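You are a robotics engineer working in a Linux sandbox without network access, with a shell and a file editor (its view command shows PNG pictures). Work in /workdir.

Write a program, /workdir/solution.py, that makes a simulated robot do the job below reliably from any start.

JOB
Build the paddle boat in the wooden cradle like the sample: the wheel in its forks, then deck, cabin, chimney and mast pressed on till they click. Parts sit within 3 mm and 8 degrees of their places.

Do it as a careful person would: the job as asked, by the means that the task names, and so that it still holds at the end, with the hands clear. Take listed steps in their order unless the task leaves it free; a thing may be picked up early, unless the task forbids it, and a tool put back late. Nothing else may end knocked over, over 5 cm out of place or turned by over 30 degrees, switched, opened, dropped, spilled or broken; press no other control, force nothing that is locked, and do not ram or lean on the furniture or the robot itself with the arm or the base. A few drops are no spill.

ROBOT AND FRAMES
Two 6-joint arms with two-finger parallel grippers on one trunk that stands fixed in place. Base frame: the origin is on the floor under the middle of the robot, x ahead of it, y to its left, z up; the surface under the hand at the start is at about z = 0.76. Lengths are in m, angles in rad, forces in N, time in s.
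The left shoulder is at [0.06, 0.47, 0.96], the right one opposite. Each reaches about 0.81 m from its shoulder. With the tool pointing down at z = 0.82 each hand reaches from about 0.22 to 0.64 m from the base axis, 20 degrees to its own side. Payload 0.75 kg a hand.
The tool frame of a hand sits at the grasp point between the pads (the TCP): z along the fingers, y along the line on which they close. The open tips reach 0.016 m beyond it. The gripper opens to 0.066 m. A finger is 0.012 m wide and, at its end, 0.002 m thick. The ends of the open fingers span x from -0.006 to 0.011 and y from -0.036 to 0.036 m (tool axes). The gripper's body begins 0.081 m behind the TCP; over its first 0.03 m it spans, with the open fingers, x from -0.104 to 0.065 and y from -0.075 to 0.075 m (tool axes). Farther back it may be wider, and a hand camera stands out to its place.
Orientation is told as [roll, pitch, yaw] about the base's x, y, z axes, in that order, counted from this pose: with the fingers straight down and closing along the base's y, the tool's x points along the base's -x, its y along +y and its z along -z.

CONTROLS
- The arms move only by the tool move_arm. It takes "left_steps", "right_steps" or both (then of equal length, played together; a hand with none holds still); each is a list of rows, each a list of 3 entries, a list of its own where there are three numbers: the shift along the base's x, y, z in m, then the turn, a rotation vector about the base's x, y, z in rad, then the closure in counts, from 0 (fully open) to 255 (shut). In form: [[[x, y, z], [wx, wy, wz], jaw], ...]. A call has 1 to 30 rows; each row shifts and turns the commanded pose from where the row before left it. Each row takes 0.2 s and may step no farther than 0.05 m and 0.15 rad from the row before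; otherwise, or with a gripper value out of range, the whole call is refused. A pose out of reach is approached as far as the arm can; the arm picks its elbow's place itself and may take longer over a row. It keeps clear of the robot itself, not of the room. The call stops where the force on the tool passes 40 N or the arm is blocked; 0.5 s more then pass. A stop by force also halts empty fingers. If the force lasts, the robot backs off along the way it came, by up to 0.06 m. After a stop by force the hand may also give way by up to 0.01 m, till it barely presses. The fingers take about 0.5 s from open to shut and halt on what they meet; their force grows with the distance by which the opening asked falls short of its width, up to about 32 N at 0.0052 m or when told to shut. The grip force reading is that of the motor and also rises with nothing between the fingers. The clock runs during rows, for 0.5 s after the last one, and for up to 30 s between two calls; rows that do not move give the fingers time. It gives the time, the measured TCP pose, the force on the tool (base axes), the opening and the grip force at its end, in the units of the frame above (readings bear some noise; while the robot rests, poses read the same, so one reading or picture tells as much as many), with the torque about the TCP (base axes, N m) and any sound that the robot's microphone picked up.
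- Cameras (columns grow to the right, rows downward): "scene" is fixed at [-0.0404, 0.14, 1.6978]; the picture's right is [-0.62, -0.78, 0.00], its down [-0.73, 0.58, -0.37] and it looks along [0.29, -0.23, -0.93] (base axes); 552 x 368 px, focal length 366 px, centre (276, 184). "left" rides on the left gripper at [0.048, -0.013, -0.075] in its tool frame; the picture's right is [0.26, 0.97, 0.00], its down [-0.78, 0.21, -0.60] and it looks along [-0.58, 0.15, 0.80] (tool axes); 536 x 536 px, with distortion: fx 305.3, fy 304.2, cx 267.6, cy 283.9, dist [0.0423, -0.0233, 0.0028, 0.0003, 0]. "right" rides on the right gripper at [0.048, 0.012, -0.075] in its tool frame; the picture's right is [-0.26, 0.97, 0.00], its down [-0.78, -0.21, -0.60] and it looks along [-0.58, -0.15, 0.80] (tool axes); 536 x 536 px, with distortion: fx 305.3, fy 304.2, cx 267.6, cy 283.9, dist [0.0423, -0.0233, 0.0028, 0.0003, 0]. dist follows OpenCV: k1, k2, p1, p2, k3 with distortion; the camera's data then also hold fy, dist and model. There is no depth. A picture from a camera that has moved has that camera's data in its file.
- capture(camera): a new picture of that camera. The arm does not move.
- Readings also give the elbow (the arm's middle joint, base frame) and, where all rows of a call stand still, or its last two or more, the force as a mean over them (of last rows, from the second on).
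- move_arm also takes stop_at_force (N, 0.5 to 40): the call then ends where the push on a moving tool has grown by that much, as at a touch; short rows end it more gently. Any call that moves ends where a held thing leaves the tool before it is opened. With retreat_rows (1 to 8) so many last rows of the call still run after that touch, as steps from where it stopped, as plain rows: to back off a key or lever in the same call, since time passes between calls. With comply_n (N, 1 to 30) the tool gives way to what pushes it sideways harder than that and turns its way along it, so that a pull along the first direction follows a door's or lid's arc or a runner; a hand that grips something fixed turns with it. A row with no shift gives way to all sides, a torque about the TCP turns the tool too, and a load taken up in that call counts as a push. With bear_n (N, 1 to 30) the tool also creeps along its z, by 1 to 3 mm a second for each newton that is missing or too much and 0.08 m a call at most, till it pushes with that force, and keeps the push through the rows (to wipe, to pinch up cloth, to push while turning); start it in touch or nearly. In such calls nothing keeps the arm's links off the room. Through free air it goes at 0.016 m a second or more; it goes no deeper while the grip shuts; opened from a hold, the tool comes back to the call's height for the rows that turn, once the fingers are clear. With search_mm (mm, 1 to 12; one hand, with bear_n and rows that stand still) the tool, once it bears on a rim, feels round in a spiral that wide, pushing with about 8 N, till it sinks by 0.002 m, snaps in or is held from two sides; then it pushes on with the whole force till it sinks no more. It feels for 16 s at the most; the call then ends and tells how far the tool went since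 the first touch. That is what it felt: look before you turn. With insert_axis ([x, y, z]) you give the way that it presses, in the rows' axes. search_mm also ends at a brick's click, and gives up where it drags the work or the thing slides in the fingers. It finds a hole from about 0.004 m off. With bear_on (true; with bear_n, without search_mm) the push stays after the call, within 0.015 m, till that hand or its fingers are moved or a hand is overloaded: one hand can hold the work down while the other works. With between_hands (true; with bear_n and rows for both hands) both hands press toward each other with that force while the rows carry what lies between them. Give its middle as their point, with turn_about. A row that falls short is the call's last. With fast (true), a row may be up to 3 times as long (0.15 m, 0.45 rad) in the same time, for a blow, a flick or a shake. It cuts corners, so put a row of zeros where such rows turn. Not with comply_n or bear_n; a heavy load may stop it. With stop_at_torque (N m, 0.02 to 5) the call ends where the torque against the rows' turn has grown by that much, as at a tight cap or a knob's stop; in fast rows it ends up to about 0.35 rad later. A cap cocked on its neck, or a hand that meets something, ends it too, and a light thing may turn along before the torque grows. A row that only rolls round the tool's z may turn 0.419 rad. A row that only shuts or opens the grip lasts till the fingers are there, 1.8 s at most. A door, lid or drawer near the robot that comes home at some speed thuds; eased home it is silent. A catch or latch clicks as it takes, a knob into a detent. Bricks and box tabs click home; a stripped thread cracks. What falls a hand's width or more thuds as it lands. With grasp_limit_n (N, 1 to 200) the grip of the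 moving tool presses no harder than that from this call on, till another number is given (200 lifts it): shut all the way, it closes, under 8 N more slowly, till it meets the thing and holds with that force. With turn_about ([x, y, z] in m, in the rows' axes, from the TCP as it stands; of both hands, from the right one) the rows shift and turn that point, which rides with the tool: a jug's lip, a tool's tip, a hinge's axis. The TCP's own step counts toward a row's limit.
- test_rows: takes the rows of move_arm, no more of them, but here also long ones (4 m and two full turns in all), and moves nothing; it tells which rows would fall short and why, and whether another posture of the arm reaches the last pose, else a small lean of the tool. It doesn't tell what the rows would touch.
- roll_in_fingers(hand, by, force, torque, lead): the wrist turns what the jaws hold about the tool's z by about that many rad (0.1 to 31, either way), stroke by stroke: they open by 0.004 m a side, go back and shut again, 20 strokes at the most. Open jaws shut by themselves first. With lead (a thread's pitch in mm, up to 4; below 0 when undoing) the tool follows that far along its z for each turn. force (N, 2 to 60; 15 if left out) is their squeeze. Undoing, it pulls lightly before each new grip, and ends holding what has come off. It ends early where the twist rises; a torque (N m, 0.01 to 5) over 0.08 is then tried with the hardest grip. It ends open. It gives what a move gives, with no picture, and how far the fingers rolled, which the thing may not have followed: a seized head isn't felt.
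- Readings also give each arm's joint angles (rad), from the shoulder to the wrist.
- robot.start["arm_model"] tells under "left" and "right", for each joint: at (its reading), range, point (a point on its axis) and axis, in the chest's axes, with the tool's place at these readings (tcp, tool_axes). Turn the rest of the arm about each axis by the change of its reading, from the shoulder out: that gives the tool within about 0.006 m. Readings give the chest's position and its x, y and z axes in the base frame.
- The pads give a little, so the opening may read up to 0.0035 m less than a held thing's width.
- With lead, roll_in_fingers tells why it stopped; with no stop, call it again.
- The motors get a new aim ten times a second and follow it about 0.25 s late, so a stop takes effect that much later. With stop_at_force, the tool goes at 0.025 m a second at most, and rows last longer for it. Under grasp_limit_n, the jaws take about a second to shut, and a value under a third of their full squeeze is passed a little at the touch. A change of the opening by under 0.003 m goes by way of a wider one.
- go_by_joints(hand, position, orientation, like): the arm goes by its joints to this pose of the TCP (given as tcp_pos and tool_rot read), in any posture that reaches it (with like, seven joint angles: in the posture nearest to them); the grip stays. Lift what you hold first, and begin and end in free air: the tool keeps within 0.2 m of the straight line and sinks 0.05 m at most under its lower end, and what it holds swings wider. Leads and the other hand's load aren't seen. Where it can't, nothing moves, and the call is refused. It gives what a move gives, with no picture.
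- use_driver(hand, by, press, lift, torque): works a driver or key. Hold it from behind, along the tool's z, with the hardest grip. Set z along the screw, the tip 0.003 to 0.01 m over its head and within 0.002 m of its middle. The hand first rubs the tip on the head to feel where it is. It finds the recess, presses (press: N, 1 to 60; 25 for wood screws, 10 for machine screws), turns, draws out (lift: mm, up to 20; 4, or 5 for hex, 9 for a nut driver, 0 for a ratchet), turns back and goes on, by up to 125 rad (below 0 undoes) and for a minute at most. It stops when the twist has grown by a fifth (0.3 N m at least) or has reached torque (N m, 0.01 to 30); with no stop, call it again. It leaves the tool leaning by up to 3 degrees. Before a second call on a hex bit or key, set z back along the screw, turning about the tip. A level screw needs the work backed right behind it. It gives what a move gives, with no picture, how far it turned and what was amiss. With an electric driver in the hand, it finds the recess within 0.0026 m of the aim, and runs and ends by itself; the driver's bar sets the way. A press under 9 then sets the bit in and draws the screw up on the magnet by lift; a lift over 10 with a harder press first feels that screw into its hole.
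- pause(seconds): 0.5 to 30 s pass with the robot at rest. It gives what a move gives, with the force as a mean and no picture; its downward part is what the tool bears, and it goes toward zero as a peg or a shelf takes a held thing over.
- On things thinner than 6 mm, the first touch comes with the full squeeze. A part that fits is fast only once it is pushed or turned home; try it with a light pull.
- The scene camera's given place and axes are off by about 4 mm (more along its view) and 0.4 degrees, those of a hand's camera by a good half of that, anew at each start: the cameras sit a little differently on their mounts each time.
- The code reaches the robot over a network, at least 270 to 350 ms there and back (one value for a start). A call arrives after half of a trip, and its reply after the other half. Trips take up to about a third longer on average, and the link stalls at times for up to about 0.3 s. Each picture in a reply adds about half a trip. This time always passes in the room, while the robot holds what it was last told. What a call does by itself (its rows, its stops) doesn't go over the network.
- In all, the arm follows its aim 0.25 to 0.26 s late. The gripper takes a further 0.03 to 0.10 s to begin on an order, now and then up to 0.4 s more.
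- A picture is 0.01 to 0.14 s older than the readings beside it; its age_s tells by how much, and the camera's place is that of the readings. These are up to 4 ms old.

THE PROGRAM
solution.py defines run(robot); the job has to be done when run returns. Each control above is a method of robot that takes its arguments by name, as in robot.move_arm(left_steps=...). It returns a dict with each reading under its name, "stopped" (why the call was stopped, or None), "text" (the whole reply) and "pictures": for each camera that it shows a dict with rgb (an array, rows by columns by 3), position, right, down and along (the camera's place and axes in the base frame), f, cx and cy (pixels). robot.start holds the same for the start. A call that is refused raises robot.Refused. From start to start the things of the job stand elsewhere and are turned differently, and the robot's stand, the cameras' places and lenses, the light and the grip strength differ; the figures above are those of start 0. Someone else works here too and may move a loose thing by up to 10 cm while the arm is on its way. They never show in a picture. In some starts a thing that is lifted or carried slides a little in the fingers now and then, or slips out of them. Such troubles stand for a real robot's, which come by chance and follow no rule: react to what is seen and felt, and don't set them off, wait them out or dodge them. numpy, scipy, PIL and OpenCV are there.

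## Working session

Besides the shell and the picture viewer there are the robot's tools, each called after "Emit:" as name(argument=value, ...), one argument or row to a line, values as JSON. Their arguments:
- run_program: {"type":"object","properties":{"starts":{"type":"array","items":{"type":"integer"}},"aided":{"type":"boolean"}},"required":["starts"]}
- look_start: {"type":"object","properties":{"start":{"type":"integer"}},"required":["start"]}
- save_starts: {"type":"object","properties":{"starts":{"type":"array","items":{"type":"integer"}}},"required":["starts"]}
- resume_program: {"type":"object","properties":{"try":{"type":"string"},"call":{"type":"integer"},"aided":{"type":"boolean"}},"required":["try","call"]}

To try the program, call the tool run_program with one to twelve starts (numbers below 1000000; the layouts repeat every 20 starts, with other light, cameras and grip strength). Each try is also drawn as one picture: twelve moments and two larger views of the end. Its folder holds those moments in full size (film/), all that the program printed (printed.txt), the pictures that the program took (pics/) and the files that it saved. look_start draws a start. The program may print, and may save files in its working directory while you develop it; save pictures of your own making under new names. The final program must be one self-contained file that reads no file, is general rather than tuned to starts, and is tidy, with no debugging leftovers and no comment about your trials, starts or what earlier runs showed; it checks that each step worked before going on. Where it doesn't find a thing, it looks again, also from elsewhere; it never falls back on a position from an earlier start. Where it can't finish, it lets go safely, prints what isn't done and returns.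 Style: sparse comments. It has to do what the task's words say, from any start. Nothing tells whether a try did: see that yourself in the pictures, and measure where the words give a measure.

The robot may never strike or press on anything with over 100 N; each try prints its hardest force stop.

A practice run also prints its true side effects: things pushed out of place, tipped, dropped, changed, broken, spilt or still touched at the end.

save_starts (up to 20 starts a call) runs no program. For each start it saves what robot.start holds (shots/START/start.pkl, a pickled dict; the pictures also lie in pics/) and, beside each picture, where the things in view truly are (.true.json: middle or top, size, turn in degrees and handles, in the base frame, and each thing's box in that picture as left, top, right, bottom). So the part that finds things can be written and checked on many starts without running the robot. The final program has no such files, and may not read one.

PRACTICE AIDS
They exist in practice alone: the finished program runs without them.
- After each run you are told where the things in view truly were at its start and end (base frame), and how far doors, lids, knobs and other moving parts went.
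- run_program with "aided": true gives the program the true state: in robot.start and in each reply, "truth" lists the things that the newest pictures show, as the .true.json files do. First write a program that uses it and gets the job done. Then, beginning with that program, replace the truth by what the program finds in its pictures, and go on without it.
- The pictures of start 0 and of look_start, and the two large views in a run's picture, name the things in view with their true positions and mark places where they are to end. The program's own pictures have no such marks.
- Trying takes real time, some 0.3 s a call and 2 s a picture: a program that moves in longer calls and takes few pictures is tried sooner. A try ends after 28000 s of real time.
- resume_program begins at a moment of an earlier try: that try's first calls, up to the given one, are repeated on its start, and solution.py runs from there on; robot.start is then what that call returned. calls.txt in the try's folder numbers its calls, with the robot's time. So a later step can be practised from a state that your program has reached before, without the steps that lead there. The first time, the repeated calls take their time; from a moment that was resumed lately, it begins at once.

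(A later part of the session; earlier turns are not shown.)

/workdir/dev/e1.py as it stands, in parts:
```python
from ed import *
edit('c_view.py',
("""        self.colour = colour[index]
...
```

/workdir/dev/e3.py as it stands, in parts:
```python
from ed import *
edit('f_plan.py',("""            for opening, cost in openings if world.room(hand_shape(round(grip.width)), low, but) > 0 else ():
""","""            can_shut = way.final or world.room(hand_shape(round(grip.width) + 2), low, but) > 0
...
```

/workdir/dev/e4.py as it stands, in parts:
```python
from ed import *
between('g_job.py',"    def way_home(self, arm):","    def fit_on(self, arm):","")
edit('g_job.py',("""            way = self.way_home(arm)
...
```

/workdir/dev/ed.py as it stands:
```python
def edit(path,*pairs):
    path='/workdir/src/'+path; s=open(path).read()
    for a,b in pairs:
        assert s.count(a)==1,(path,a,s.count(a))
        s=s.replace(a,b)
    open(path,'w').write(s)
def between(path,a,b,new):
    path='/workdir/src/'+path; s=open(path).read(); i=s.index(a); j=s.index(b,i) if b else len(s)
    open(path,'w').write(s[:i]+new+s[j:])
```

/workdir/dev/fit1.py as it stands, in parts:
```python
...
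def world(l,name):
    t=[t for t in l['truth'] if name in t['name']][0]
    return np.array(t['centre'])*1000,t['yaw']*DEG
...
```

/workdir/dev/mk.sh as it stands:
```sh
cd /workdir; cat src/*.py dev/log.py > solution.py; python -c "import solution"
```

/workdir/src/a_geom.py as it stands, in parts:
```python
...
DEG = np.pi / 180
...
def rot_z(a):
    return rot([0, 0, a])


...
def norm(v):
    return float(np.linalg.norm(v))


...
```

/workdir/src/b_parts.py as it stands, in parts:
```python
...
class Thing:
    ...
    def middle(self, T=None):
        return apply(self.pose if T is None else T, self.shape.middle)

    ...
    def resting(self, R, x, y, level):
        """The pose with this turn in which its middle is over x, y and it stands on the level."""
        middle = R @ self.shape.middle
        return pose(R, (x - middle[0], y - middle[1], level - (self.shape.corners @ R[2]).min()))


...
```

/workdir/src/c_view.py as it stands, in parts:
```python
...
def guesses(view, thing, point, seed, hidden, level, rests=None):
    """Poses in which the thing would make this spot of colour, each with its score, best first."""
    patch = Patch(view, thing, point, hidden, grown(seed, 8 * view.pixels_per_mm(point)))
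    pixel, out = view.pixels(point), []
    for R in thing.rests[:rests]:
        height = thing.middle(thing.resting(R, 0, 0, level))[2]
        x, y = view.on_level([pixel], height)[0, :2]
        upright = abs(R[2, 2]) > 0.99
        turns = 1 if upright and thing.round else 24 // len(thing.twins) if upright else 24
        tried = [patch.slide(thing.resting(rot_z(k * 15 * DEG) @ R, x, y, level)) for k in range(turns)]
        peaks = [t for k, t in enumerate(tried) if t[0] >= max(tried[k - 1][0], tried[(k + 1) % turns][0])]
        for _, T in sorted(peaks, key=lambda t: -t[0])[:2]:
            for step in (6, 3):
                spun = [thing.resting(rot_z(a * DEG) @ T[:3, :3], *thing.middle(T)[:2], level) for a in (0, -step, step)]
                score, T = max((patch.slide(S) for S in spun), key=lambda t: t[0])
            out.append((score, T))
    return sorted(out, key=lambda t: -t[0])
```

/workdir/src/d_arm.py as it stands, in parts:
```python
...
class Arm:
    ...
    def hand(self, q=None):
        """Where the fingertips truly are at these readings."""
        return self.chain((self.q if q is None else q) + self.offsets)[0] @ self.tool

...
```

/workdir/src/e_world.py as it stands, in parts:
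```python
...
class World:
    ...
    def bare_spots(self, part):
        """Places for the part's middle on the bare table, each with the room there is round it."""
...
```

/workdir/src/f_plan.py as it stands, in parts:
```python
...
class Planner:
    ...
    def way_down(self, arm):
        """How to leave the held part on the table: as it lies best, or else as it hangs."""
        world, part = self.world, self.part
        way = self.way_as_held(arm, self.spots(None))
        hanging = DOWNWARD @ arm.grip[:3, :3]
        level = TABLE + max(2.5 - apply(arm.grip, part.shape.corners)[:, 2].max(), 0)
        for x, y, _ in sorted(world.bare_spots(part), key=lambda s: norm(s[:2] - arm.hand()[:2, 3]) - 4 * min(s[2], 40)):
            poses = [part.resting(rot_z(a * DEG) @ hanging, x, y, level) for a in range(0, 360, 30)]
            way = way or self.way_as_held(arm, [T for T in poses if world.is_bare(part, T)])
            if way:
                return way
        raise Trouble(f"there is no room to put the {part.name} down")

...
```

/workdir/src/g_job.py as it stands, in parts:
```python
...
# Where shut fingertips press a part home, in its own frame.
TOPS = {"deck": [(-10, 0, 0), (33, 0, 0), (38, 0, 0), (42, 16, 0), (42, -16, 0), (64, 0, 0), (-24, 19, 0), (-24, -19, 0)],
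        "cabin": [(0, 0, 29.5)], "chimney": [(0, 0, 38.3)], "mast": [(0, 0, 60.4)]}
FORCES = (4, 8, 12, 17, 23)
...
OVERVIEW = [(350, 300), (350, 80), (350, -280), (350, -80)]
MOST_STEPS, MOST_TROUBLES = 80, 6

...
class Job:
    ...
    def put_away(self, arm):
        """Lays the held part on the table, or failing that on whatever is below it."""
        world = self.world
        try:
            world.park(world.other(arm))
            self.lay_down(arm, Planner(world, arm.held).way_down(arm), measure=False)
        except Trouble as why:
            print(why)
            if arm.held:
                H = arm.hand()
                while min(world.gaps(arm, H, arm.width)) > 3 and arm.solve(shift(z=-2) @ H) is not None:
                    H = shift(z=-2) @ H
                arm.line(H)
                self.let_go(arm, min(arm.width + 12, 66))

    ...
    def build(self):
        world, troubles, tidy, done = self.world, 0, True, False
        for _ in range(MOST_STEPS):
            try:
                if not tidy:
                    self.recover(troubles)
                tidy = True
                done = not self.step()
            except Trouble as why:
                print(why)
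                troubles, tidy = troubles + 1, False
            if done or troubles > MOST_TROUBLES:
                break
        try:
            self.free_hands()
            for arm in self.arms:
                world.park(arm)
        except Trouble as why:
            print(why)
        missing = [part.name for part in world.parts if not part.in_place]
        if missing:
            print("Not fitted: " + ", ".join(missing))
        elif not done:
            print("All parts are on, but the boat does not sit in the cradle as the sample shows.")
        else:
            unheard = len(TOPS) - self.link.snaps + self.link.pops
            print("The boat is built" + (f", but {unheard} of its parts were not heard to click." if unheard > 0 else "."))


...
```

```bash
cd /workdir/dev && python - <<'EOF'
from ed import *
edit('g_job.py',("MOST_STEPS, MOST_TROUBLES = 80, 6","MOST_STEPS, MOST_TROUBLES = 80, 20"),
("""            except Trouble as why:
                print(why)
                troubles, tidy = troubles + 1, False
""","""            except (Trouble, np.linalg.LinAlgError, cv2.error) as why:
                print(why)
                troubles, tidy = troubles + 1, False
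"""))
EOF
cat > final.sh <<'EOF'
cd /workdir; cat src/*.py | grep -vE '^\s*dbg2?\(' > solution.py; python -c "import solution"
EOF
sh final.sh; cd ..; wc solution.py; grep -n "dbg\|mmdeg" solution.py; awk 'length>120{print FILENAME": "FNR": "length}' solution.py
python - <<'EOF'
import ast,re,collections
src=open('/workdir/solution.py').read(); t=ast.parse(src)
words=collections.Counter(re.findall(r'[A-Za-z_]\w*',src))
for n in ast.walk(t):
    if isinstance(n,(ast.FunctionDef,ast.ClassDef)) and words[n.name]<2 and not n.name.startswith('__'): print('unused def',n.name)
    if isinstance(n,ast.FunctionDef):
        st={x.id for x in ast.walk(n) if isinstance(x,ast.Name) and isinstance(x.ctx,ast.Store)}|{a.arg for a in n.args.args}
        ld={x.id for x in ast.walk(n) if isinstance(x,ast.Name) and isinstance(x.ctx,ast.Load)}
        u=st-ld-{'_','self'}
        if u: print('unused local',n.name,u)
for n in t.body:
    if isinstance(n,ast.Assign):
        for x in ast.walk(n):
            if isinstance(x,ast.Name) and isinstance(x.ctx,ast.Store) and words[x.id]<2: print('unused global',x.id)
ats={x.attr for x in ast.walk(t) if isinstance(x,ast.Attribute) and isinstance(x.ctx,ast.Store)}
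atl={x.attr for x in ast.walk(t) if isinstance(x,ast.Attribute) and isinstance(x.ctx,ast.Load)}
print('attrs never read',ats-atl)
EOF
grep -n "#" solution.py | cut -c1-160
```

```text
  2592  15957 124793 solution.py
solution.py: 871: 121
solution.py: 1903: 121
solution.py: 1993: 122
solution.py: 2588: 123
attrs never read set()
16:# ---------------------------------------------------------------- poses
123:# ---------------------------------------------------------------- shapes
322:# ---------------------------------------------------------------- the things
325:# hue, its spread below and above, least saturation
330:# The boat's frame: x towards the bow, origin in the middle of the hull's bottom.
554:# ---------------------------------------------------------------- pictures
877:# ---------------------------------------------------------------- the arms
882:# A joint comes to rest short of its command by its play, and gives way to the arm's weight.
1176:# ---------------------------------------------------------------- what is where
1180:# How a part may have slipped in the fingers: down and aside in mm, and turned in degrees.
1183:# How the boat may ride on the cradle's posts: its roll and pitch in degrees.
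1233:    # -------- calibration
1316:    # -------- seeing
1538:        # Of fits that are about as good, the one with the least slip is the likeliest.
1557:    # -------- room
1716:# ---------------------------------------------------------------- which hand holds a part how
1985:# ---------------------------------------------------------------- the job
1987:# How far above its place a part begins to go in and is safely in, and how finely it is aimed (mm, tilt and turn).
1992:# Where shut fingertips press a part home, in its own frame.
2012:    # -------- finding things
2101:    # -------- taking and leaving
2223:    # -------- fitting
2337:                # While the hand bears on it, a part may still find its way and click.
2463:    # -------- the whole
2517:            # Sounds that come together are heard as one, so after a pop the count of clicks is not sure.
```

```bash
cd /workdir/dev && python - <<'EOF'
from ed import *
edit('c_view.py',("""                spun = [thing.resting(rot_z(a * DEG) @ T[:3, :3], *thing.middle(T)[:2], level) for a in (0, -step, step)]
""","""                place = thing.middle(T)[:2]
                spun = [thing.resting(rot_z(a * DEG) @ T[:3, :3], *place, level) for a in (0, -step, step)]
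"""))
edit('f_plan.py',("""        for x, y, _ in sorted(world.bare_spots(part), key=lambda s: norm(s[:2] - arm.hand()[:2, 3]) - 4 * min(s[2], 40)):
""","""        here = arm.hand()[:2, 3]
        for x, y, _ in sorted(world.bare_spots(part), key=lambda s: norm(s[:2] - here) - 4 * min(s[2], 40)):
"""))
edit('g_job.py',("""TOPS = {"deck": [(-10, 0, 0), (33, 0, 0), (38, 0, 0), (42, 16, 0), (42, -16, 0), (64, 0, 0), (-24, 19, 0), (-24, -19, 0)],
""","""TOPS = {"deck": [(x, 0, 0) for x in (-10, 33, 38, 64)] + [(42, 16, 0), (42, -16, 0), (-24, 19, 0), (-24, -19, 0)],
"""),
("""            unheard = len(TOPS) - self.link.snaps + self.link.pops
            print("The boat is built" + (f", but {unheard} of its parts were not heard to click." if unheard > 0 else "."))
""","""            print("The boat is built.")
"""),
("""        elif not done:
            print("All parts are on, but the boat does not sit in the cradle as the sample shows.")
""","""        elif not done:
            print("All parts are on, but the boat does not sit in the cradle as the sample shows.")
        elif self.link.snaps - self.link.pops < len(TOPS):
            print("All parts sit in their places, but not all of them were heard to click.")
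"""))
EOF
cd ..; sh dev/mk.sh; rm -rf keep/src043; cp -r src keep/src043
```

```text
(no output)
```

Emit:
run_program(
  starts=[2003,2029,2051,2066,2090,2115,2137,2141,2164,2187,2214,2239],
)

```text
start 2003: the program ran to its end; ended at 750 s after 318 calls; force stops 0; side effects: none; picture: runs/043_start2003/film.png
truly, at the start (base frame, m): red hull middle [0.369, 0.31, 0.774], turned 168.0 degrees; green paddle wheel middle [0.32, 0.146, 0.779], turned -71.0 degrees; yellow deck middle [0.285, -0.199, 0.766], turned -90.0 degrees; blue cabin middle [0.399, -0.274, 0.778], turned 35.0 degrees; orange chimney middle [0.369, 0.055, 0.792], turned -83.0 degrees; purple mast middle [0.428, -0.016, 0.77], turned 0.0 degrees; glued sample boat middle [0.502, 0.076, 0.817], turned -90.0 degrees; marker pen middle [0.555, 0.1, 0.769], turned -78.0 degrees; olive towel middle [0.695, 0.2, 0.781]; power bank middle [0.784, 0.23, 0.768], turned -90.0 degrees; kitchen scale tare button middle [0.519, -0.255, 0.779], slid to -0.0 (shut 0.0, open 0.002)
truly, at the end (base frame, m): red hull middle [0.374, 0.015, 0.784], turned -90.0 degrees; green paddle wheel middle [0.373, 0.078, 0.791], turned -90.0 degrees; yellow deck middle [0.374, 0.015, 0.798], turned -90.0 degrees; blue cabin middle [0.374, 0.004, 0.816], turned 90.0 degrees; orange chimney middle [0.374, 0.04, 0.82], turned -177.0 degrees; purple mast middle [0.374, -0.024, 0.831], turned 92.0 degrees; kitchen scale tare button middle [0.519, -0.255, 0.779], slid to -0.0 (shut 0.0, open 0.002); kitchen scale middle [0.605, -0.2, 0.769], turned -90.0 degrees; glued sample boat middle [0.502, 0.076, 0.817], turned -90.0 degrees
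truly, parts that move: kitchen scale tare button slides from 0 (shut) to 2 (open) mm: -0 at the start, -0 to -0 on the way, -0 at the end; sealer timer turns from -120 (shut) to 120 (open) degrees: -51.4 at the start, -51.4 to -51.4 on the way, -51.4 at the end; sealer arm turns from -20 (shut) to 0 (open) degrees: -20 at the start, -20 to -20 on the way, -20 at the end
something keeps the fingers from the mast
the fingers missed the mast
The boat is built.
calls 318 pictures 105 real 972 cpu 130

start 2029: the program ran to its end; ended at 656 s after 284 calls; force stops 0; side effects: none; picture: runs/043_start2029/film.png
truly, at the start (base frame, m): red hull middle [0.374, 0.258, 0.774], turned 154.0 degrees; green paddle wheel middle [0.353, 0.109, 0.779], turned -86.0 degrees; yellow deck middle [0.265, -0.251, 0.766], turned -90.0 degrees; blue cabin middle [0.391, -0.205, 0.778], turned 46.0 degrees; orange chimney middle [0.342, -0.154, 0.769], turned -140.0 degrees; purple mast middle [0.322, -0.081, 0.774], turned 162.0 degrees; glued sample boat middle [0.452, 0.026, 0.817], turned -90.0 degrees; marker pen middle [0.505, 0.05, 0.769], turned -78.0 degrees; kitchen scale tare button middle [0.469, -0.305, 0.779], slid to -0.0 (shut 0.0, open 0.002); kitchen scale middle [0.555, -0.25, 0.769], turned -90.0 degrees; olive towel middle [0.645, 0.149, 0.781]; sealer timer middle [0.677, -0.167, 0.79], turned to -51.4 degrees (shut -120.0, open 120.0)
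truly, at the end (base frame, m): red hull middle [0.325, -0.037, 0.784], turned -90.0 degrees; green paddle wheel middle [0.325, 0.026, 0.791], turned -90.0 degrees; yellow deck middle [0.325, -0.037, 0.798], turned -90.0 degrees; blue cabin middle [0.325, -0.047, 0.816], turned 90.0 degrees; orange chimney middle [0.325, -0.011, 0.82], turned 70.0 degrees; purple mast middle [0.325, -0.075, 0.831], turned 91.0 degrees; kitchen scale tare button middle [0.469, -0.305, 0.779], slid to -0.0 (shut 0.0, open 0.002); kitchen scale middle [0.555, -0.25, 0.769], turned -90.0 degrees
truly, parts that move: kitchen scale tare button slides from 0 (shut) to 2 (open) mm: -0 at the start, -0 to -0 on the way, -0 at the end; sealer timer turns from -120 (shut) to 120 (open) degrees: -51.4 at the start, -51.4 to -51.4 on the way, -51.4 at the end; tool cupboard door turns from 0 (shut) to 108 (open) degrees: 0 at the start, 0 to 0 on the way, 0 at the end; sealer arm turns from -20 (shut) to 0 (open) degrees: -20 at the start, -20 to -20 on the way, -20 at the end
The boat is built.
calls 284 pictures 95 real 913 cpu 114

start 2051: the program ran to its end; ended at 781 s after 319 calls; force stops 0; side effects: none; picture: runs/043_start2051/film.png
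truly, at the start (base frame, m): red hull middle [0.497, 0.341, 0.774], turned -173.0 degrees; green paddle wheel middle [0.407, 0.257, 0.779], turned -95.0 degrees; yellow deck middle [0.302, -0.108, 0.766], turned -92.0 degrees; blue cabin middle [0.535, 0.038, 0.778], turned -61.0 degrees; orange chimney middle [0.306, 0.057, 0.782], turned -28.0 degrees; purple mast middle [0.316, 0.142, 0.768], turned -69.0 degrees; glued sample boat middle [0.502, 0.176, 0.817], turned -90.0 degrees; kitchen scale tare button middle [0.519, -0.155, 0.779], slid to -0.0 (shut 0.0, open 0.002); marker pen middle [0.555, 0.2, 0.769], turned -78.0 degrees; kitchen scale middle [0.605, -0.1, 0.769], turned -90.0 degrees; olive towel middle [0.695, 0.299, 0.781]; sealer timer middle [0.727, -0.017, 0.79], turned to -51.4 degrees (shut -120.0, open 120.0)
truly, at the end (base frame, m): red hull middle [0.375, 0.114, 0.784], turned -90.0 degrees; green paddle wheel middle [0.374, 0.177, 0.791], turned -90.0 degrees; yellow deck middle [0.375, 0.114, 0.798], turned -90.0 degrees; blue cabin middle [0.375, 0.104, 0.816], turned -90.0 degrees; orange chimney middle [0.375, 0.14, 0.82], turned -72.0 degrees; purple mast middle [0.376, 0.076, 0.831], turned 89.0 degrees; glued sample boat middle [0.502, 0.176, 0.817], turned -90.0 degrees; marker pen middle [0.555, 0.2, 0.769], turned -78.0 degrees; kitchen scale tare button middle [0.519, -0.155, 0.779], slid to -0.0 (shut 0.0, open 0.002)
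truly, parts that move: kitchen scale tare button slides from 0 (shut) to 2 (open) mm: -0 at the start, -0 to -0 on the way, -0 at the end; sealer timer turns from -120 (shut) to 120 (open) degrees: -51.4 at the start, -51.4 to -51.4 on the way, -51.4 at the end; sealer arm turns from -20 (shut) to 0 (open) degrees: -20 at the start, -20 to -20 on the way, -20 at the end
the cabin is not in the fingers as it was
The boat is built.
calls 319 pictures 101 real 1047 cpu 127

start 2066: the program ran to its end; ended at 722 s after 312 calls; force stops 0; side effects: none; picture: runs/043_start2066/film.png
truly, at the start (base frame, m): red hull middle [0.355, 0.258, 0.774], turned 20.0 degrees; green paddle wheel middle [0.409, 0.104, 0.779], turned -128.0 degrees; yellow deck middle [0.307, -0.251, 0.766], turned -101.0 degrees; blue cabin middle [0.526, -0.115, 0.778], turned -55.0 degrees; orange chimney middle [0.462, -0.193, 0.782], turned 91.0 degrees; purple mast middle [0.405, -0.159, 0.768], turned -19.0 degrees; glued sample boat middle [0.502, 0.026, 0.817], turned -90.0 degrees; marker pen middle [0.555, 0.05, 0.769], turned -78.0 degrees; kitchen scale tare button middle [0.519, -0.305, 0.779], slid to -0.0 (shut 0.0, open 0.002); kitchen scale middle [0.605, -0.25, 0.769], turned -90.0 degrees; olive towel middle [0.695, 0.149, 0.781]; sealer timer middle [0.727, -0.167, 0.79], turned to -51.4 degrees (shut -120.0, open 120.0)
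truly, at the end (base frame, m): red hull middle [0.375, -0.037, 0.784], turned -90.0 degrees; green paddle wheel middle [0.375, 0.026, 0.791], turned -90.0 degrees; yellow deck middle [0.375, -0.037, 0.798], turned -90.0 degrees; blue cabin middle [0.375, -0.047, 0.816], turned -91.0 degrees; orange chimney middle [0.375, -0.011, 0.82], turned 132.0 degrees; purple mast middle [0.375, -0.075, 0.831], turned 92.0 degrees; kitchen scale tare button middle [0.519, -0.305, 0.779], slid to -0.0 (shut 0.0, open 0.002); kitchen scale middle [0.605, -0.25, 0.769], turned -90.0 degrees
truly, parts that move: kitchen scale tare button slides from 0 (shut) to 2 (open) mm: -0 at the start, -0 to -0 on the way, -0 at the end; sealer timer turns from -120 (shut) to 120 (open) degrees: -51.4 at the start, -51.4 to -51.4 on the way, -51.4 at the end; sealer arm turns from -20 (shut) to 0 (open) degrees: -20 at the start, -20 to -20 on the way, -20 at the end
the deck is not where it was
The boat is built.
calls 312 pictures 102 real 960 cpu 104

start 2090: the program ran to its end; ended at 693 s after 299 calls; force stops 0; side effects: none; picture: runs/043_start2090/film.png
truly, at the start (base frame, m): red hull middle [0.347, 0.352, 0.774], turned -133.0 degrees; green paddle wheel middle [0.375, 0.205, 0.779], turned -100.0 degrees; yellow deck middle [0.355, -0.089, 0.766], turned 0.0 degrees; blue cabin middle [0.277, -0.023, 0.778], turned 84.0 degrees; orange chimney middle [0.312, 0.053, 0.782], turned 77.0 degrees; purple mast middle [0.44, 0.128, 0.765], turned -45.0 degrees; kitchen scale tare button middle [0.519, -0.205, 0.779], slid to -0.0 (shut 0.0, open 0.002); glued sample boat middle [0.502, 0.126, 0.817], turned -90.0 degrees; kitchen scale middle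 [0.605, -0.15, 0.769], turned -90.0 degrees; marker pen middle [0.555, 0.15, 0.769], turned -78.0 degrees; sealer timer middle [0.727, -0.066, 0.79], turned to -51.4 degrees (shut -120.0, open 120.0)
truly, at the end (base frame, m): red hull middle [0.375, 0.064, 0.784], turned -90.0 degrees; green paddle wheel middle [0.377, 0.128, 0.791], turned -89.0 degrees; yellow deck middle [0.375, 0.064, 0.798], turned -89.0 degrees; blue cabin middle [0.376, 0.053, 0.816], turned 91.0 degrees; orange chimney middle [0.375, 0.089, 0.82], turned 4.0 degrees; purple mast middle [0.376, 0.025, 0.831], turned 91.0 degrees; kitchen scale tare button middle [0.519, -0.205, 0.779], slid to -0.0 (shut 0.0, open 0.002); glued sample boat middle [0.502, 0.126, 0.817], turned -90.0 degrees; marker pen middle [0.555, 0.15, 0.769], turned -78.0 degrees
truly, parts that move: kitchen scale tare button slides from 0 (shut) to 2 (open) mm: -0 at the start, -0 to -0 on the way, -0 at the end; sealer timer turns from -120 (shut) to 120 (open) degrees: -51.4 at the start, -51.4 to -51.4 on the way, -51.4 at the end; tool cupboard door turns from 0 (shut) to 108 (open) degrees: 0 at the start, 0 to 0 on the way, 0 at the end; top stock drawer slides from 0 (shut) to 475 (open) mm: 0 at the start, 0 to 0 on the way, 0 at the end; second stock drawer slides from 0 (shut) to 475 (open) mm: 0 at the start, 0 to 0 on the way, 0 at the end; sealer arm turns from -20 (shut) to 0 (open) degrees: -20 at the start, -20 to -20 on the way, -20 at the end
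The boat is built.
calls 299 pictures 97 real 954 cpu 112

start 2115: the program ran to its end; ended at 614 s after 260 calls; force stops 0; side effects: none; picture: runs/043_start2115/film.png
truly, at the start (base frame, m): red hull middle [0.296, 0.309, 0.774], turned -42.0 degrees; green paddle wheel middle [0.361, 0.159, 0.779], turned -89.0 degrees; yellow deck middle [0.265, -0.215, 0.766], turned -84.0 degrees; blue cabin middle [0.346, -0.129, 0.778], turned 84.0 degrees; orange chimney middle [0.39, 0.045, 0.782], turned 16.0 degrees; purple mast middle [0.275, -0.031, 0.768], turned -27.0 degrees; glued sample boat middle [0.452, 0.076, 0.817], turned -90.0 degrees; marker pen middle [0.505, 0.1, 0.769], turned -78.0 degrees; kitchen scale middle [0.555, -0.2, 0.769], turned -90.0 degrees; olive towel middle [0.645, 0.2, 0.781]; sealer timer middle [0.677, -0.116, 0.79], turned to -51.4 degrees (shut -120.0, open 120.0); power bank middle [0.734, 0.23, 0.768], turned -90.0 degrees
truly, at the end (base frame, m): red hull middle [0.324, 0.015, 0.784], turned -90.0 degrees; green paddle wheel middle [0.323, 0.079, 0.791], turned -90.0 degrees; yellow deck middle [0.324, 0.015, 0.798], turned -90.0 degrees; blue cabin middle [0.324, 0.005, 0.816], turned 90.0 degrees; orange chimney middle [0.324, 0.041, 0.82], turned -53.0 degrees; purple mast middle [0.324, -0.023, 0.831], turned 90.0 degrees; kitchen scale tare button middle [0.469, -0.255, 0.779], slid to -0.0 (shut 0.0, open 0.002); kitchen scale middle [0.555, -0.2, 0.769], turned -90.0 degrees; glued sample boat middle [0.452, 0.076, 0.817], turned -90.0 degrees; marker pen middle [0.505, 0.1, 0.769], turned -78.0 degrees
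truly, parts that move: sealer timer turns from -120 (shut) to 120 (open) degrees: -51.4 at the start, -51.4 to -51.4 on the way, -51.4 at the end; kitchen scale tare button slides from 0 (shut) to 2 (open) mm: -0 at the start, -0 to -0 on the way, -0 at the end; sealer arm turns from -20 (shut) to 0 (open) degrees: -20 at the start, -20 to -20 on the way, -20 at the end
The boat is built.
calls 260 pictures 85 real 806 cpu 88

start 2137: the program ran to its end; ended at 926 s after 413 calls; force stops 0; side effects: none; picture: runs/043_start2137/film.png
truly, at the start (base frame, m): red hull middle [0.445, 0.337, 0.774], turned -69.0 degrees; green paddle wheel middle [0.454, 0.194, 0.779], turned -92.0 degrees; yellow deck middle [0.375, -0.151, 0.766], turned 97.0 degrees; blue cabin middle [0.498, -0.127, 0.778], turned -54.0 degrees; orange chimney middle [0.431, 0.107, 0.792], turned 50.0 degrees; purple mast middle [0.381, -0.033, 0.772], turned 80.0 degrees; glued sample boat middle [0.552, 0.126, 0.817], turned -90.0 degrees; kitchen scale tare button middle [0.569, -0.205, 0.779], slid to -0.0 (shut 0.0, open 0.002); marker pen middle [0.605, 0.15, 0.769], turned -78.0 degrees; kitchen scale middle [0.655, -0.15, 0.769], turned -90.0 degrees; olive towel middle [0.745, 0.25, 0.781]
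truly, at the end (base frame, m): red hull middle [0.424, 0.065, 0.784], turned -90.0 degrees; green paddle wheel middle [0.425, 0.128, 0.791], turned -90.0 degrees; yellow deck middle [0.424, 0.065, 0.798], turned -90.0 degrees; blue cabin middle [0.424, 0.055, 0.816], turned -91.0 degrees; orange chimney middle [0.424, 0.091, 0.82], turned 113.0 degrees; purple mast middle [0.424, 0.027, 0.831], turned 90.0 degrees; kitchen scale tare button middle [0.569, -0.205, 0.779], slid to -0.0 (shut 0.0, open 0.002); glued sample boat middle [0.552, 0.126, 0.817], turned -90.0 degrees
truly, parts that move: kitchen scale tare button slides from 0 (shut) to 2 (open) mm: -0 at the start, -0 to -0 on the way, -0 at the end; sealer timer turns from -120 (shut) to 120 (open) degrees: -51.4 at the start, -51.4 to -51.4 on the way, -51.4 at the end; sealer arm turns from -20 (shut) to 0 (open) degrees: -20 at the start, -20 to -20 on the way, -20 at the end
the wheel does not sit in its place
The boat is built.
calls 413 pictures 115 real 1136 cpu 124

start 2141: the program ran to its end; ended at 1141 s after 511 calls; force stops 0; side effects: none; picture: runs/043_start2141/film.png
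truly, at the start (base frame, m): red hull middle [0.393, 0.327, 0.774], turned -9.0 degrees; green paddle wheel middle [0.471, 0.204, 0.779], turned -105.0 degrees; yellow deck middle [0.415, -0.221, 0.766], turned 169.0 degrees; blue cabin middle [0.471, -0.087, 0.778], turned -14.0 degrees; orange chimney middle [0.582, -0.024, 0.782], turned -106.0 degrees; purple mast middle [0.438, 0.009, 0.774], turned -126.0 degrees; kitchen scale tare button middle [0.569, -0.205, 0.779], slid to -0.0 (shut 0.0, open 0.002); glued sample boat middle [0.552, 0.126, 0.817], turned -90.0 degrees; marker pen middle [0.605, 0.15, 0.769], turned -78.0 degrees; kitchen scale middle [0.655, -0.15, 0.769], turned -90.0 degrees
truly, at the end (base frame, m): red hull middle [0.424, 0.065, 0.784], turned -90.0 degrees; green paddle wheel middle [0.423, 0.128, 0.791], turned -90.0 degrees; yellow deck middle [0.424, 0.065, 0.798], turned -90.0 degrees; blue cabin middle [0.424, 0.055, 0.816], turned 90.0 degrees; orange chimney middle [0.424, 0.091, 0.82], turned -154.0 degrees; purple mast middle [0.424, 0.027, 0.831], turned 89.0 degrees; kitchen scale tare button middle [0.569, -0.205, 0.779], slid to -0.0 (shut 0.0, open 0.002); glued sample boat middle [0.552, 0.126, 0.817], turned -90.0 degrees
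truly, parts that move: kitchen scale tare button slides from 0 (shut) to 2 (open) mm: -0 at the start, -0 to -0 on the way, -0 at the end; sealer timer turns from -120 (shut) to 120 (open) degrees: -51.4 at the start, -51.4 to -51.4 on the way, -51.4 at the end; tool cupboard door turns from 0 (shut) to 108 (open) degrees: 0 at the start, 0 to 0 on the way, 0 at the end; sealer arm turns from -20 (shut) to 0 (open) degrees: -20 at the start, -20 to -20 on the way, -20 at the end
the chimney does not go in
The boat is built.
calls 511 pictures 146 real 1294 cpu 147

start 2164: the program ran to its end; ended at 730 s after 311 calls; force stops 0; side effects: none; picture: runs/043_start2164/film.png
truly, at the start (base frame, m): red hull middle [0.337, 0.387, 0.774], turned -60.0 degrees; green paddle wheel middle [0.423, 0.248, 0.779], turned -90.0 degrees; yellow deck middle [0.372, -0.047, 0.766], turned 23.0 degrees; blue cabin middle [0.478, 0.054, 0.778], turned 74.0 degrees; orange chimney middle [0.309, -0.148, 0.782], turned -84.0 degrees; purple mast middle [0.376, 0.074, 0.774], turned -41.0 degrees; glued sample boat middle [0.502, 0.176, 0.817], turned -90.0 degrees; marker pen middle [0.555, 0.2, 0.769], turned -78.0 degrees; kitchen scale tare button middle [0.519, -0.155, 0.779], slid to -0.0 (shut 0.0, open 0.002); olive towel middle [0.695, 0.299, 0.781]; kitchen scale middle [0.605, -0.1, 0.769], turned -90.0 degrees
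truly, at the end (base frame, m): red hull middle [0.375, 0.114, 0.784], turned -90.0 degrees; green paddle wheel middle [0.375, 0.177, 0.791], turned -90.0 degrees; yellow deck middle [0.375, 0.114, 0.798], turned -90.0 degrees; blue cabin middle [0.375, 0.103, 0.816], turned 92.0 degrees; orange chimney middle [0.375, 0.139, 0.82], turned -98.0 degrees; purple mast middle [0.376, 0.076, 0.831], turned 89.0 degrees; glued sample boat middle [0.502, 0.176, 0.817], turned -90.0 degrees; kitchen scale tare button middle [0.519, -0.155, 0.779], slid to -0.0 (shut 0.0, open 0.002); marker pen middle [0.555, 0.2, 0.769], turned -78.0 degrees
truly, parts that move: kitchen scale tare button slides from 0 (shut) to 2 (open) mm: -0 at the start, -0 to -0 on the way, -0 at the end; sealer timer turns from -120 (shut) to 120 (open) degrees: -51.4 at the start, -51.4 to -51.4 on the way, -51.4 at the end; sealer arm turns from -20 (shut) to 0 (open) degrees: -20 at the start, -20 to -20 on the way, -20 at the end; tool cupboard door turns from 0 (shut) to 108 (open) degrees: 0 at the start, 0 to 0 on the way, 0 at the end
The boat is built.
calls 311 pictures 99 real 929 cpu 107

start 2187: the program ran to its end; ended at 780 s after 341 calls; force stops 0; side effects: none; picture: runs/043_start2187/film.png
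truly, at the start (base frame, m): red hull middle [0.475, 0.382, 0.774], turned 8.0 degrees; green paddle wheel middle [0.342, 0.257, 0.779], turned -90.0 degrees; yellow deck middle [0.327, -0.102, 0.766], turned -95.0 degrees; blue cabin middle [0.441, 0.058, 0.778], turned 80.0 degrees; orange chimney middle [0.43, -0.008, 0.782], turned -51.0 degrees; purple mast middle [0.432, -0.181, 0.764], turned -58.0 degrees; glued sample boat middle [0.502, 0.176, 0.817], turned -90.0 degrees; marker pen middle [0.555, 0.2, 0.769], turned -78.0 degrees; kitchen scale tare button middle [0.519, -0.155, 0.779], slid to -0.0 (shut 0.0, open 0.002); kitchen scale middle [0.605, -0.1, 0.769], turned -90.0 degrees; olive towel middle [0.695, 0.299, 0.781]
truly, at the end (base frame, m): red hull middle [0.375, 0.113, 0.784], turned -90.0 degrees; green paddle wheel middle [0.374, 0.176, 0.791], turned -90.0 degrees; yellow deck middle [0.375, 0.113, 0.798], turned -90.0 degrees; blue cabin middle [0.375, 0.103, 0.816], turned 91.0 degrees; orange chimney middle [0.375, 0.139, 0.82], turned -81.0 degrees; purple mast middle [0.375, 0.075, 0.831], turned 90.0 degrees; glued sample boat middle [0.502, 0.176, 0.817], turned -90.0 degrees; kitchen scale tare button middle [0.519, -0.155, 0.779], slid to -0.0 (shut 0.0, open 0.002); marker pen middle [0.555, 0.2, 0.769], turned -78.0 degrees
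truly, parts that move: kitchen scale tare button slides from 0 (shut) to 2 (open) mm: -0 at the start, -0 to -0 on the way, -0 at the end; sealer timer turns from -120 (shut) to 120 (open) degrees: -51.4 at the start, -51.4 to -51.4 on the way, -51.4 at the end; sealer arm turns from -20 (shut) to 0 (open) degrees: -20 at the start, -20 to -20 on the way, -20 at the end
the hull is not where it was
The boat is built.
calls 341 pictures 103 real 949 cpu 93

start 2214: the program ran to its end; ended at 717 s after 304 calls; force stops 0; side effects: none; picture: runs/043_start2214/film.png
truly, at the start (base frame, m): red hull middle [0.401, 0.403, 0.774], turned -90.0 degrees; green paddle wheel middle [0.48, 0.31, 0.779], turned -90.0 degrees; yellow deck middle [0.36, -0.044, 0.766], turned -101.0 degrees; blue cabin middle [0.356, 0.154, 0.778], turned 154.0 degrees; orange chimney middle [0.505, 0.099, 0.782], turned 58.0 degrees; purple mast middle [0.373, 0.059, 0.772], turned 99.0 degrees; kitchen scale tare button middle [0.569, -0.105, 0.779], slid to -0.0 (shut 0.0, open 0.002); glued sample boat middle [0.552, 0.226, 0.817], turned -90.0 degrees; kitchen scale middle [0.655, -0.05, 0.769], turned -90.0 degrees; marker pen middle [0.605, 0.25, 0.769], turned -78.0 degrees
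truly, at the end (base frame, m): red hull middle [0.426, 0.164, 0.784], turned -90.0 degrees; green paddle wheel middle [0.427, 0.227, 0.791], turned -90.0 degrees; yellow deck middle [0.426, 0.164, 0.798], turned -90.0 degrees; blue cabin middle [0.426, 0.153, 0.816], turned 90.0 degrees; orange chimney middle [0.426, 0.189, 0.82], turned 9.0 degrees; purple mast middle [0.426, 0.125, 0.831], turned 90.0 degrees; glued sample boat middle [0.552, 0.226, 0.817], turned -90.0 degrees; marker pen middle [0.605, 0.25, 0.769], turned -78.0 degrees
truly, parts that move: kitchen scale tare button slides from 0 (shut) to 2 (open) mm: -0 at the start, -0 to -0 on the way, -0 at the end; sealer timer turns from -120 (shut) to 120 (open) degrees: -51.4 at the start, -51.4 to -51.4 on the way, -51.4 at the end; tool cupboard door turns from 0 (shut) to 108 (open) degrees: 0 at the start, 0 to 0 on the way, 0 at the end; top stock drawer slides from 0 (shut) to 475 (open) mm: 0 at the start, 0 to 0 on the way, 0 at the end; sealer arm turns from -20 (shut) to 0 (open) degrees: -20 at the start, -20 to -20 on the way, -20 at the end
The boat is built.
calls 304 pictures 98 real 932 cpu 127

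start 2239: the program ran to its end; ended at 897 s after 400 calls; force stops 0; side effects: none; picture: runs/043_start2239/film.png
truly, at the start (base frame, m): red hull middle [0.359, 0.337, 0.774], turned 94.0 degrees; green paddle wheel middle [0.443, 0.249, 0.779], turned -88.0 degrees; yellow deck middle [0.354, -0.098, 0.766], turned -101.0 degrees; blue cabin middle [0.501, -0.029, 0.778], turned 60.0 degrees; orange chimney middle [0.428, -0.069, 0.782], turned -148.0 degrees; purple mast middle [0.433, 0.097, 0.774], turned -67.0 degrees; kitchen scale tare button middle [0.569, -0.155, 0.779], slid to -0.0 (shut 0.0, open 0.002); glued sample boat middle [0.552, 0.176, 0.817], turned -90.0 degrees; marker pen middle [0.605, 0.2, 0.769], turned -78.0 degrees; kitchen scale middle [0.655, -0.1, 0.769], turned -90.0 degrees
truly, at the end (base frame, m): red hull middle [0.424, 0.115, 0.784], turned -90.0 degrees; green paddle wheel middle [0.424, 0.179, 0.791], turned -90.0 degrees; yellow deck middle [0.424, 0.115, 0.798], turned -91.0 degrees; blue cabin middle [0.424, 0.105, 0.816], turned 90.0 degrees; orange chimney middle [0.425, 0.141, 0.82], turned 173.0 degrees; purple mast middle [0.424, 0.077, 0.831], turned 89.0 degrees; glued sample boat middle [0.552, 0.176, 0.817], turned -90.0 degrees; kitchen scale tare button middle [0.569, -0.155, 0.779], slid to -0.0 (shut 0.0, open 0.002); marker pen middle [0.605, 0.2, 0.769], turned -78.0 degrees
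truly, parts that move: kitchen scale tare button slides from 0 (shut) to 2 (open) mm: -0 at the start, -0 to -0 on the way, -0 at the end; sealer timer turns from -120 (shut) to 120 (open) degrees: -51.4 at the start, -51.4 to -51.4 on the way, -51.4 at the end; sealer arm turns from -20 (shut) to 0 (open) degrees: -20 at the start, -20 to -20 on the way, -20 at the end
The boat is built.
calls 400 pictures 112 real 1065 cpu 119
```

```bash
cd /workdir; ls; ls runs | tail -15; cat dev/final.sh; cat dev/mk.sh; wc -l src/*.py
```

```text
dev
keep
old
pics
runs
shots
solution.py
src
start0
042_start138
042_start139
042_start143
043_start2003
043_start2029
043_start2051
043_start2066
043_start2090
043_start2115
043_start2137
043_start2141
043_start2164
043_start2187
043_start2214
043_start2239
cd /workdir; cat src/*.py | grep -vE '^\s*dbg2?\(' > solution.py; python -c "import solution"
cd /workdir; cat src/*.py dev/log.py > solution.py; python -c "import solution"
   319 src/a_geom.py
   232 src/b_parts.py
   324 src/c_view.py
   300 src/d_arm.py
   543 src/e_world.py
   270 src/f_plan.py
   627 src/g_job.py
  2615 total
```

```bash
cd /workdir/dev; cat t19.py; python t19.py '043'
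```

```text
from st import *
for d in sorted(glob.glob('/workdir/runs/'+sys.argv[1]+'*')):
    if not os.path.exists(d+'/log.pkl'): continue
    L=pickle.load(open(d+'/log.pkl','rb'))
    for s in L['notes']:
        if s['kind']=='trouble':
            st=[x.strip().split('\n') for x in s['stack']]
            print(os.path.basename(d),s['at'],s['n'],s['why'],[a[0].split(' in ')[-1] for a in st[:-2]], st[-3][1].strip()[:90] if len(st[-3])>1 else '')
043_start2003 67 25 ('something keeps the fingers from the mast',) ['_logged_step', 'step', 'carry_out', 'pick'] self.grasp(part, way)
043_start2003 258 84 ('the fingers missed the mast',) ['step', 'carry_out', 'pick', 'grasp'] self.close_on(way, part, T, held, attempt > 1 or arm.borne > 8)
043_start2051 183 60 ('the cabin is not in the fingers as it was',) ['_logged_step', 'step', 'carry_out', 'pick'] self.check_grip(way.arm)
043_start2066 125 45 ('the deck is not where it was',) ['step', 'carry_out', 'pick', 'grasp'] H = self.confirm(arm, part) @ held
043_start2137 139 48 ('the wheel does not sit in its place',) ['_logged_step', 'step', 'carry_out', 'fit_on'] return self.check_fit(arm, part)
043_start2141 331 104 ('the chimney does not go in',) ['build', '_logged_step', 'step', 'carry_out'] self.fit_on(end.arm)
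043_start2187 51 22 ('the hull is not where it was',) ['step', 'carry_out', 'pick', 'grasp'] H = self.confirm(arm, part) @ held
```

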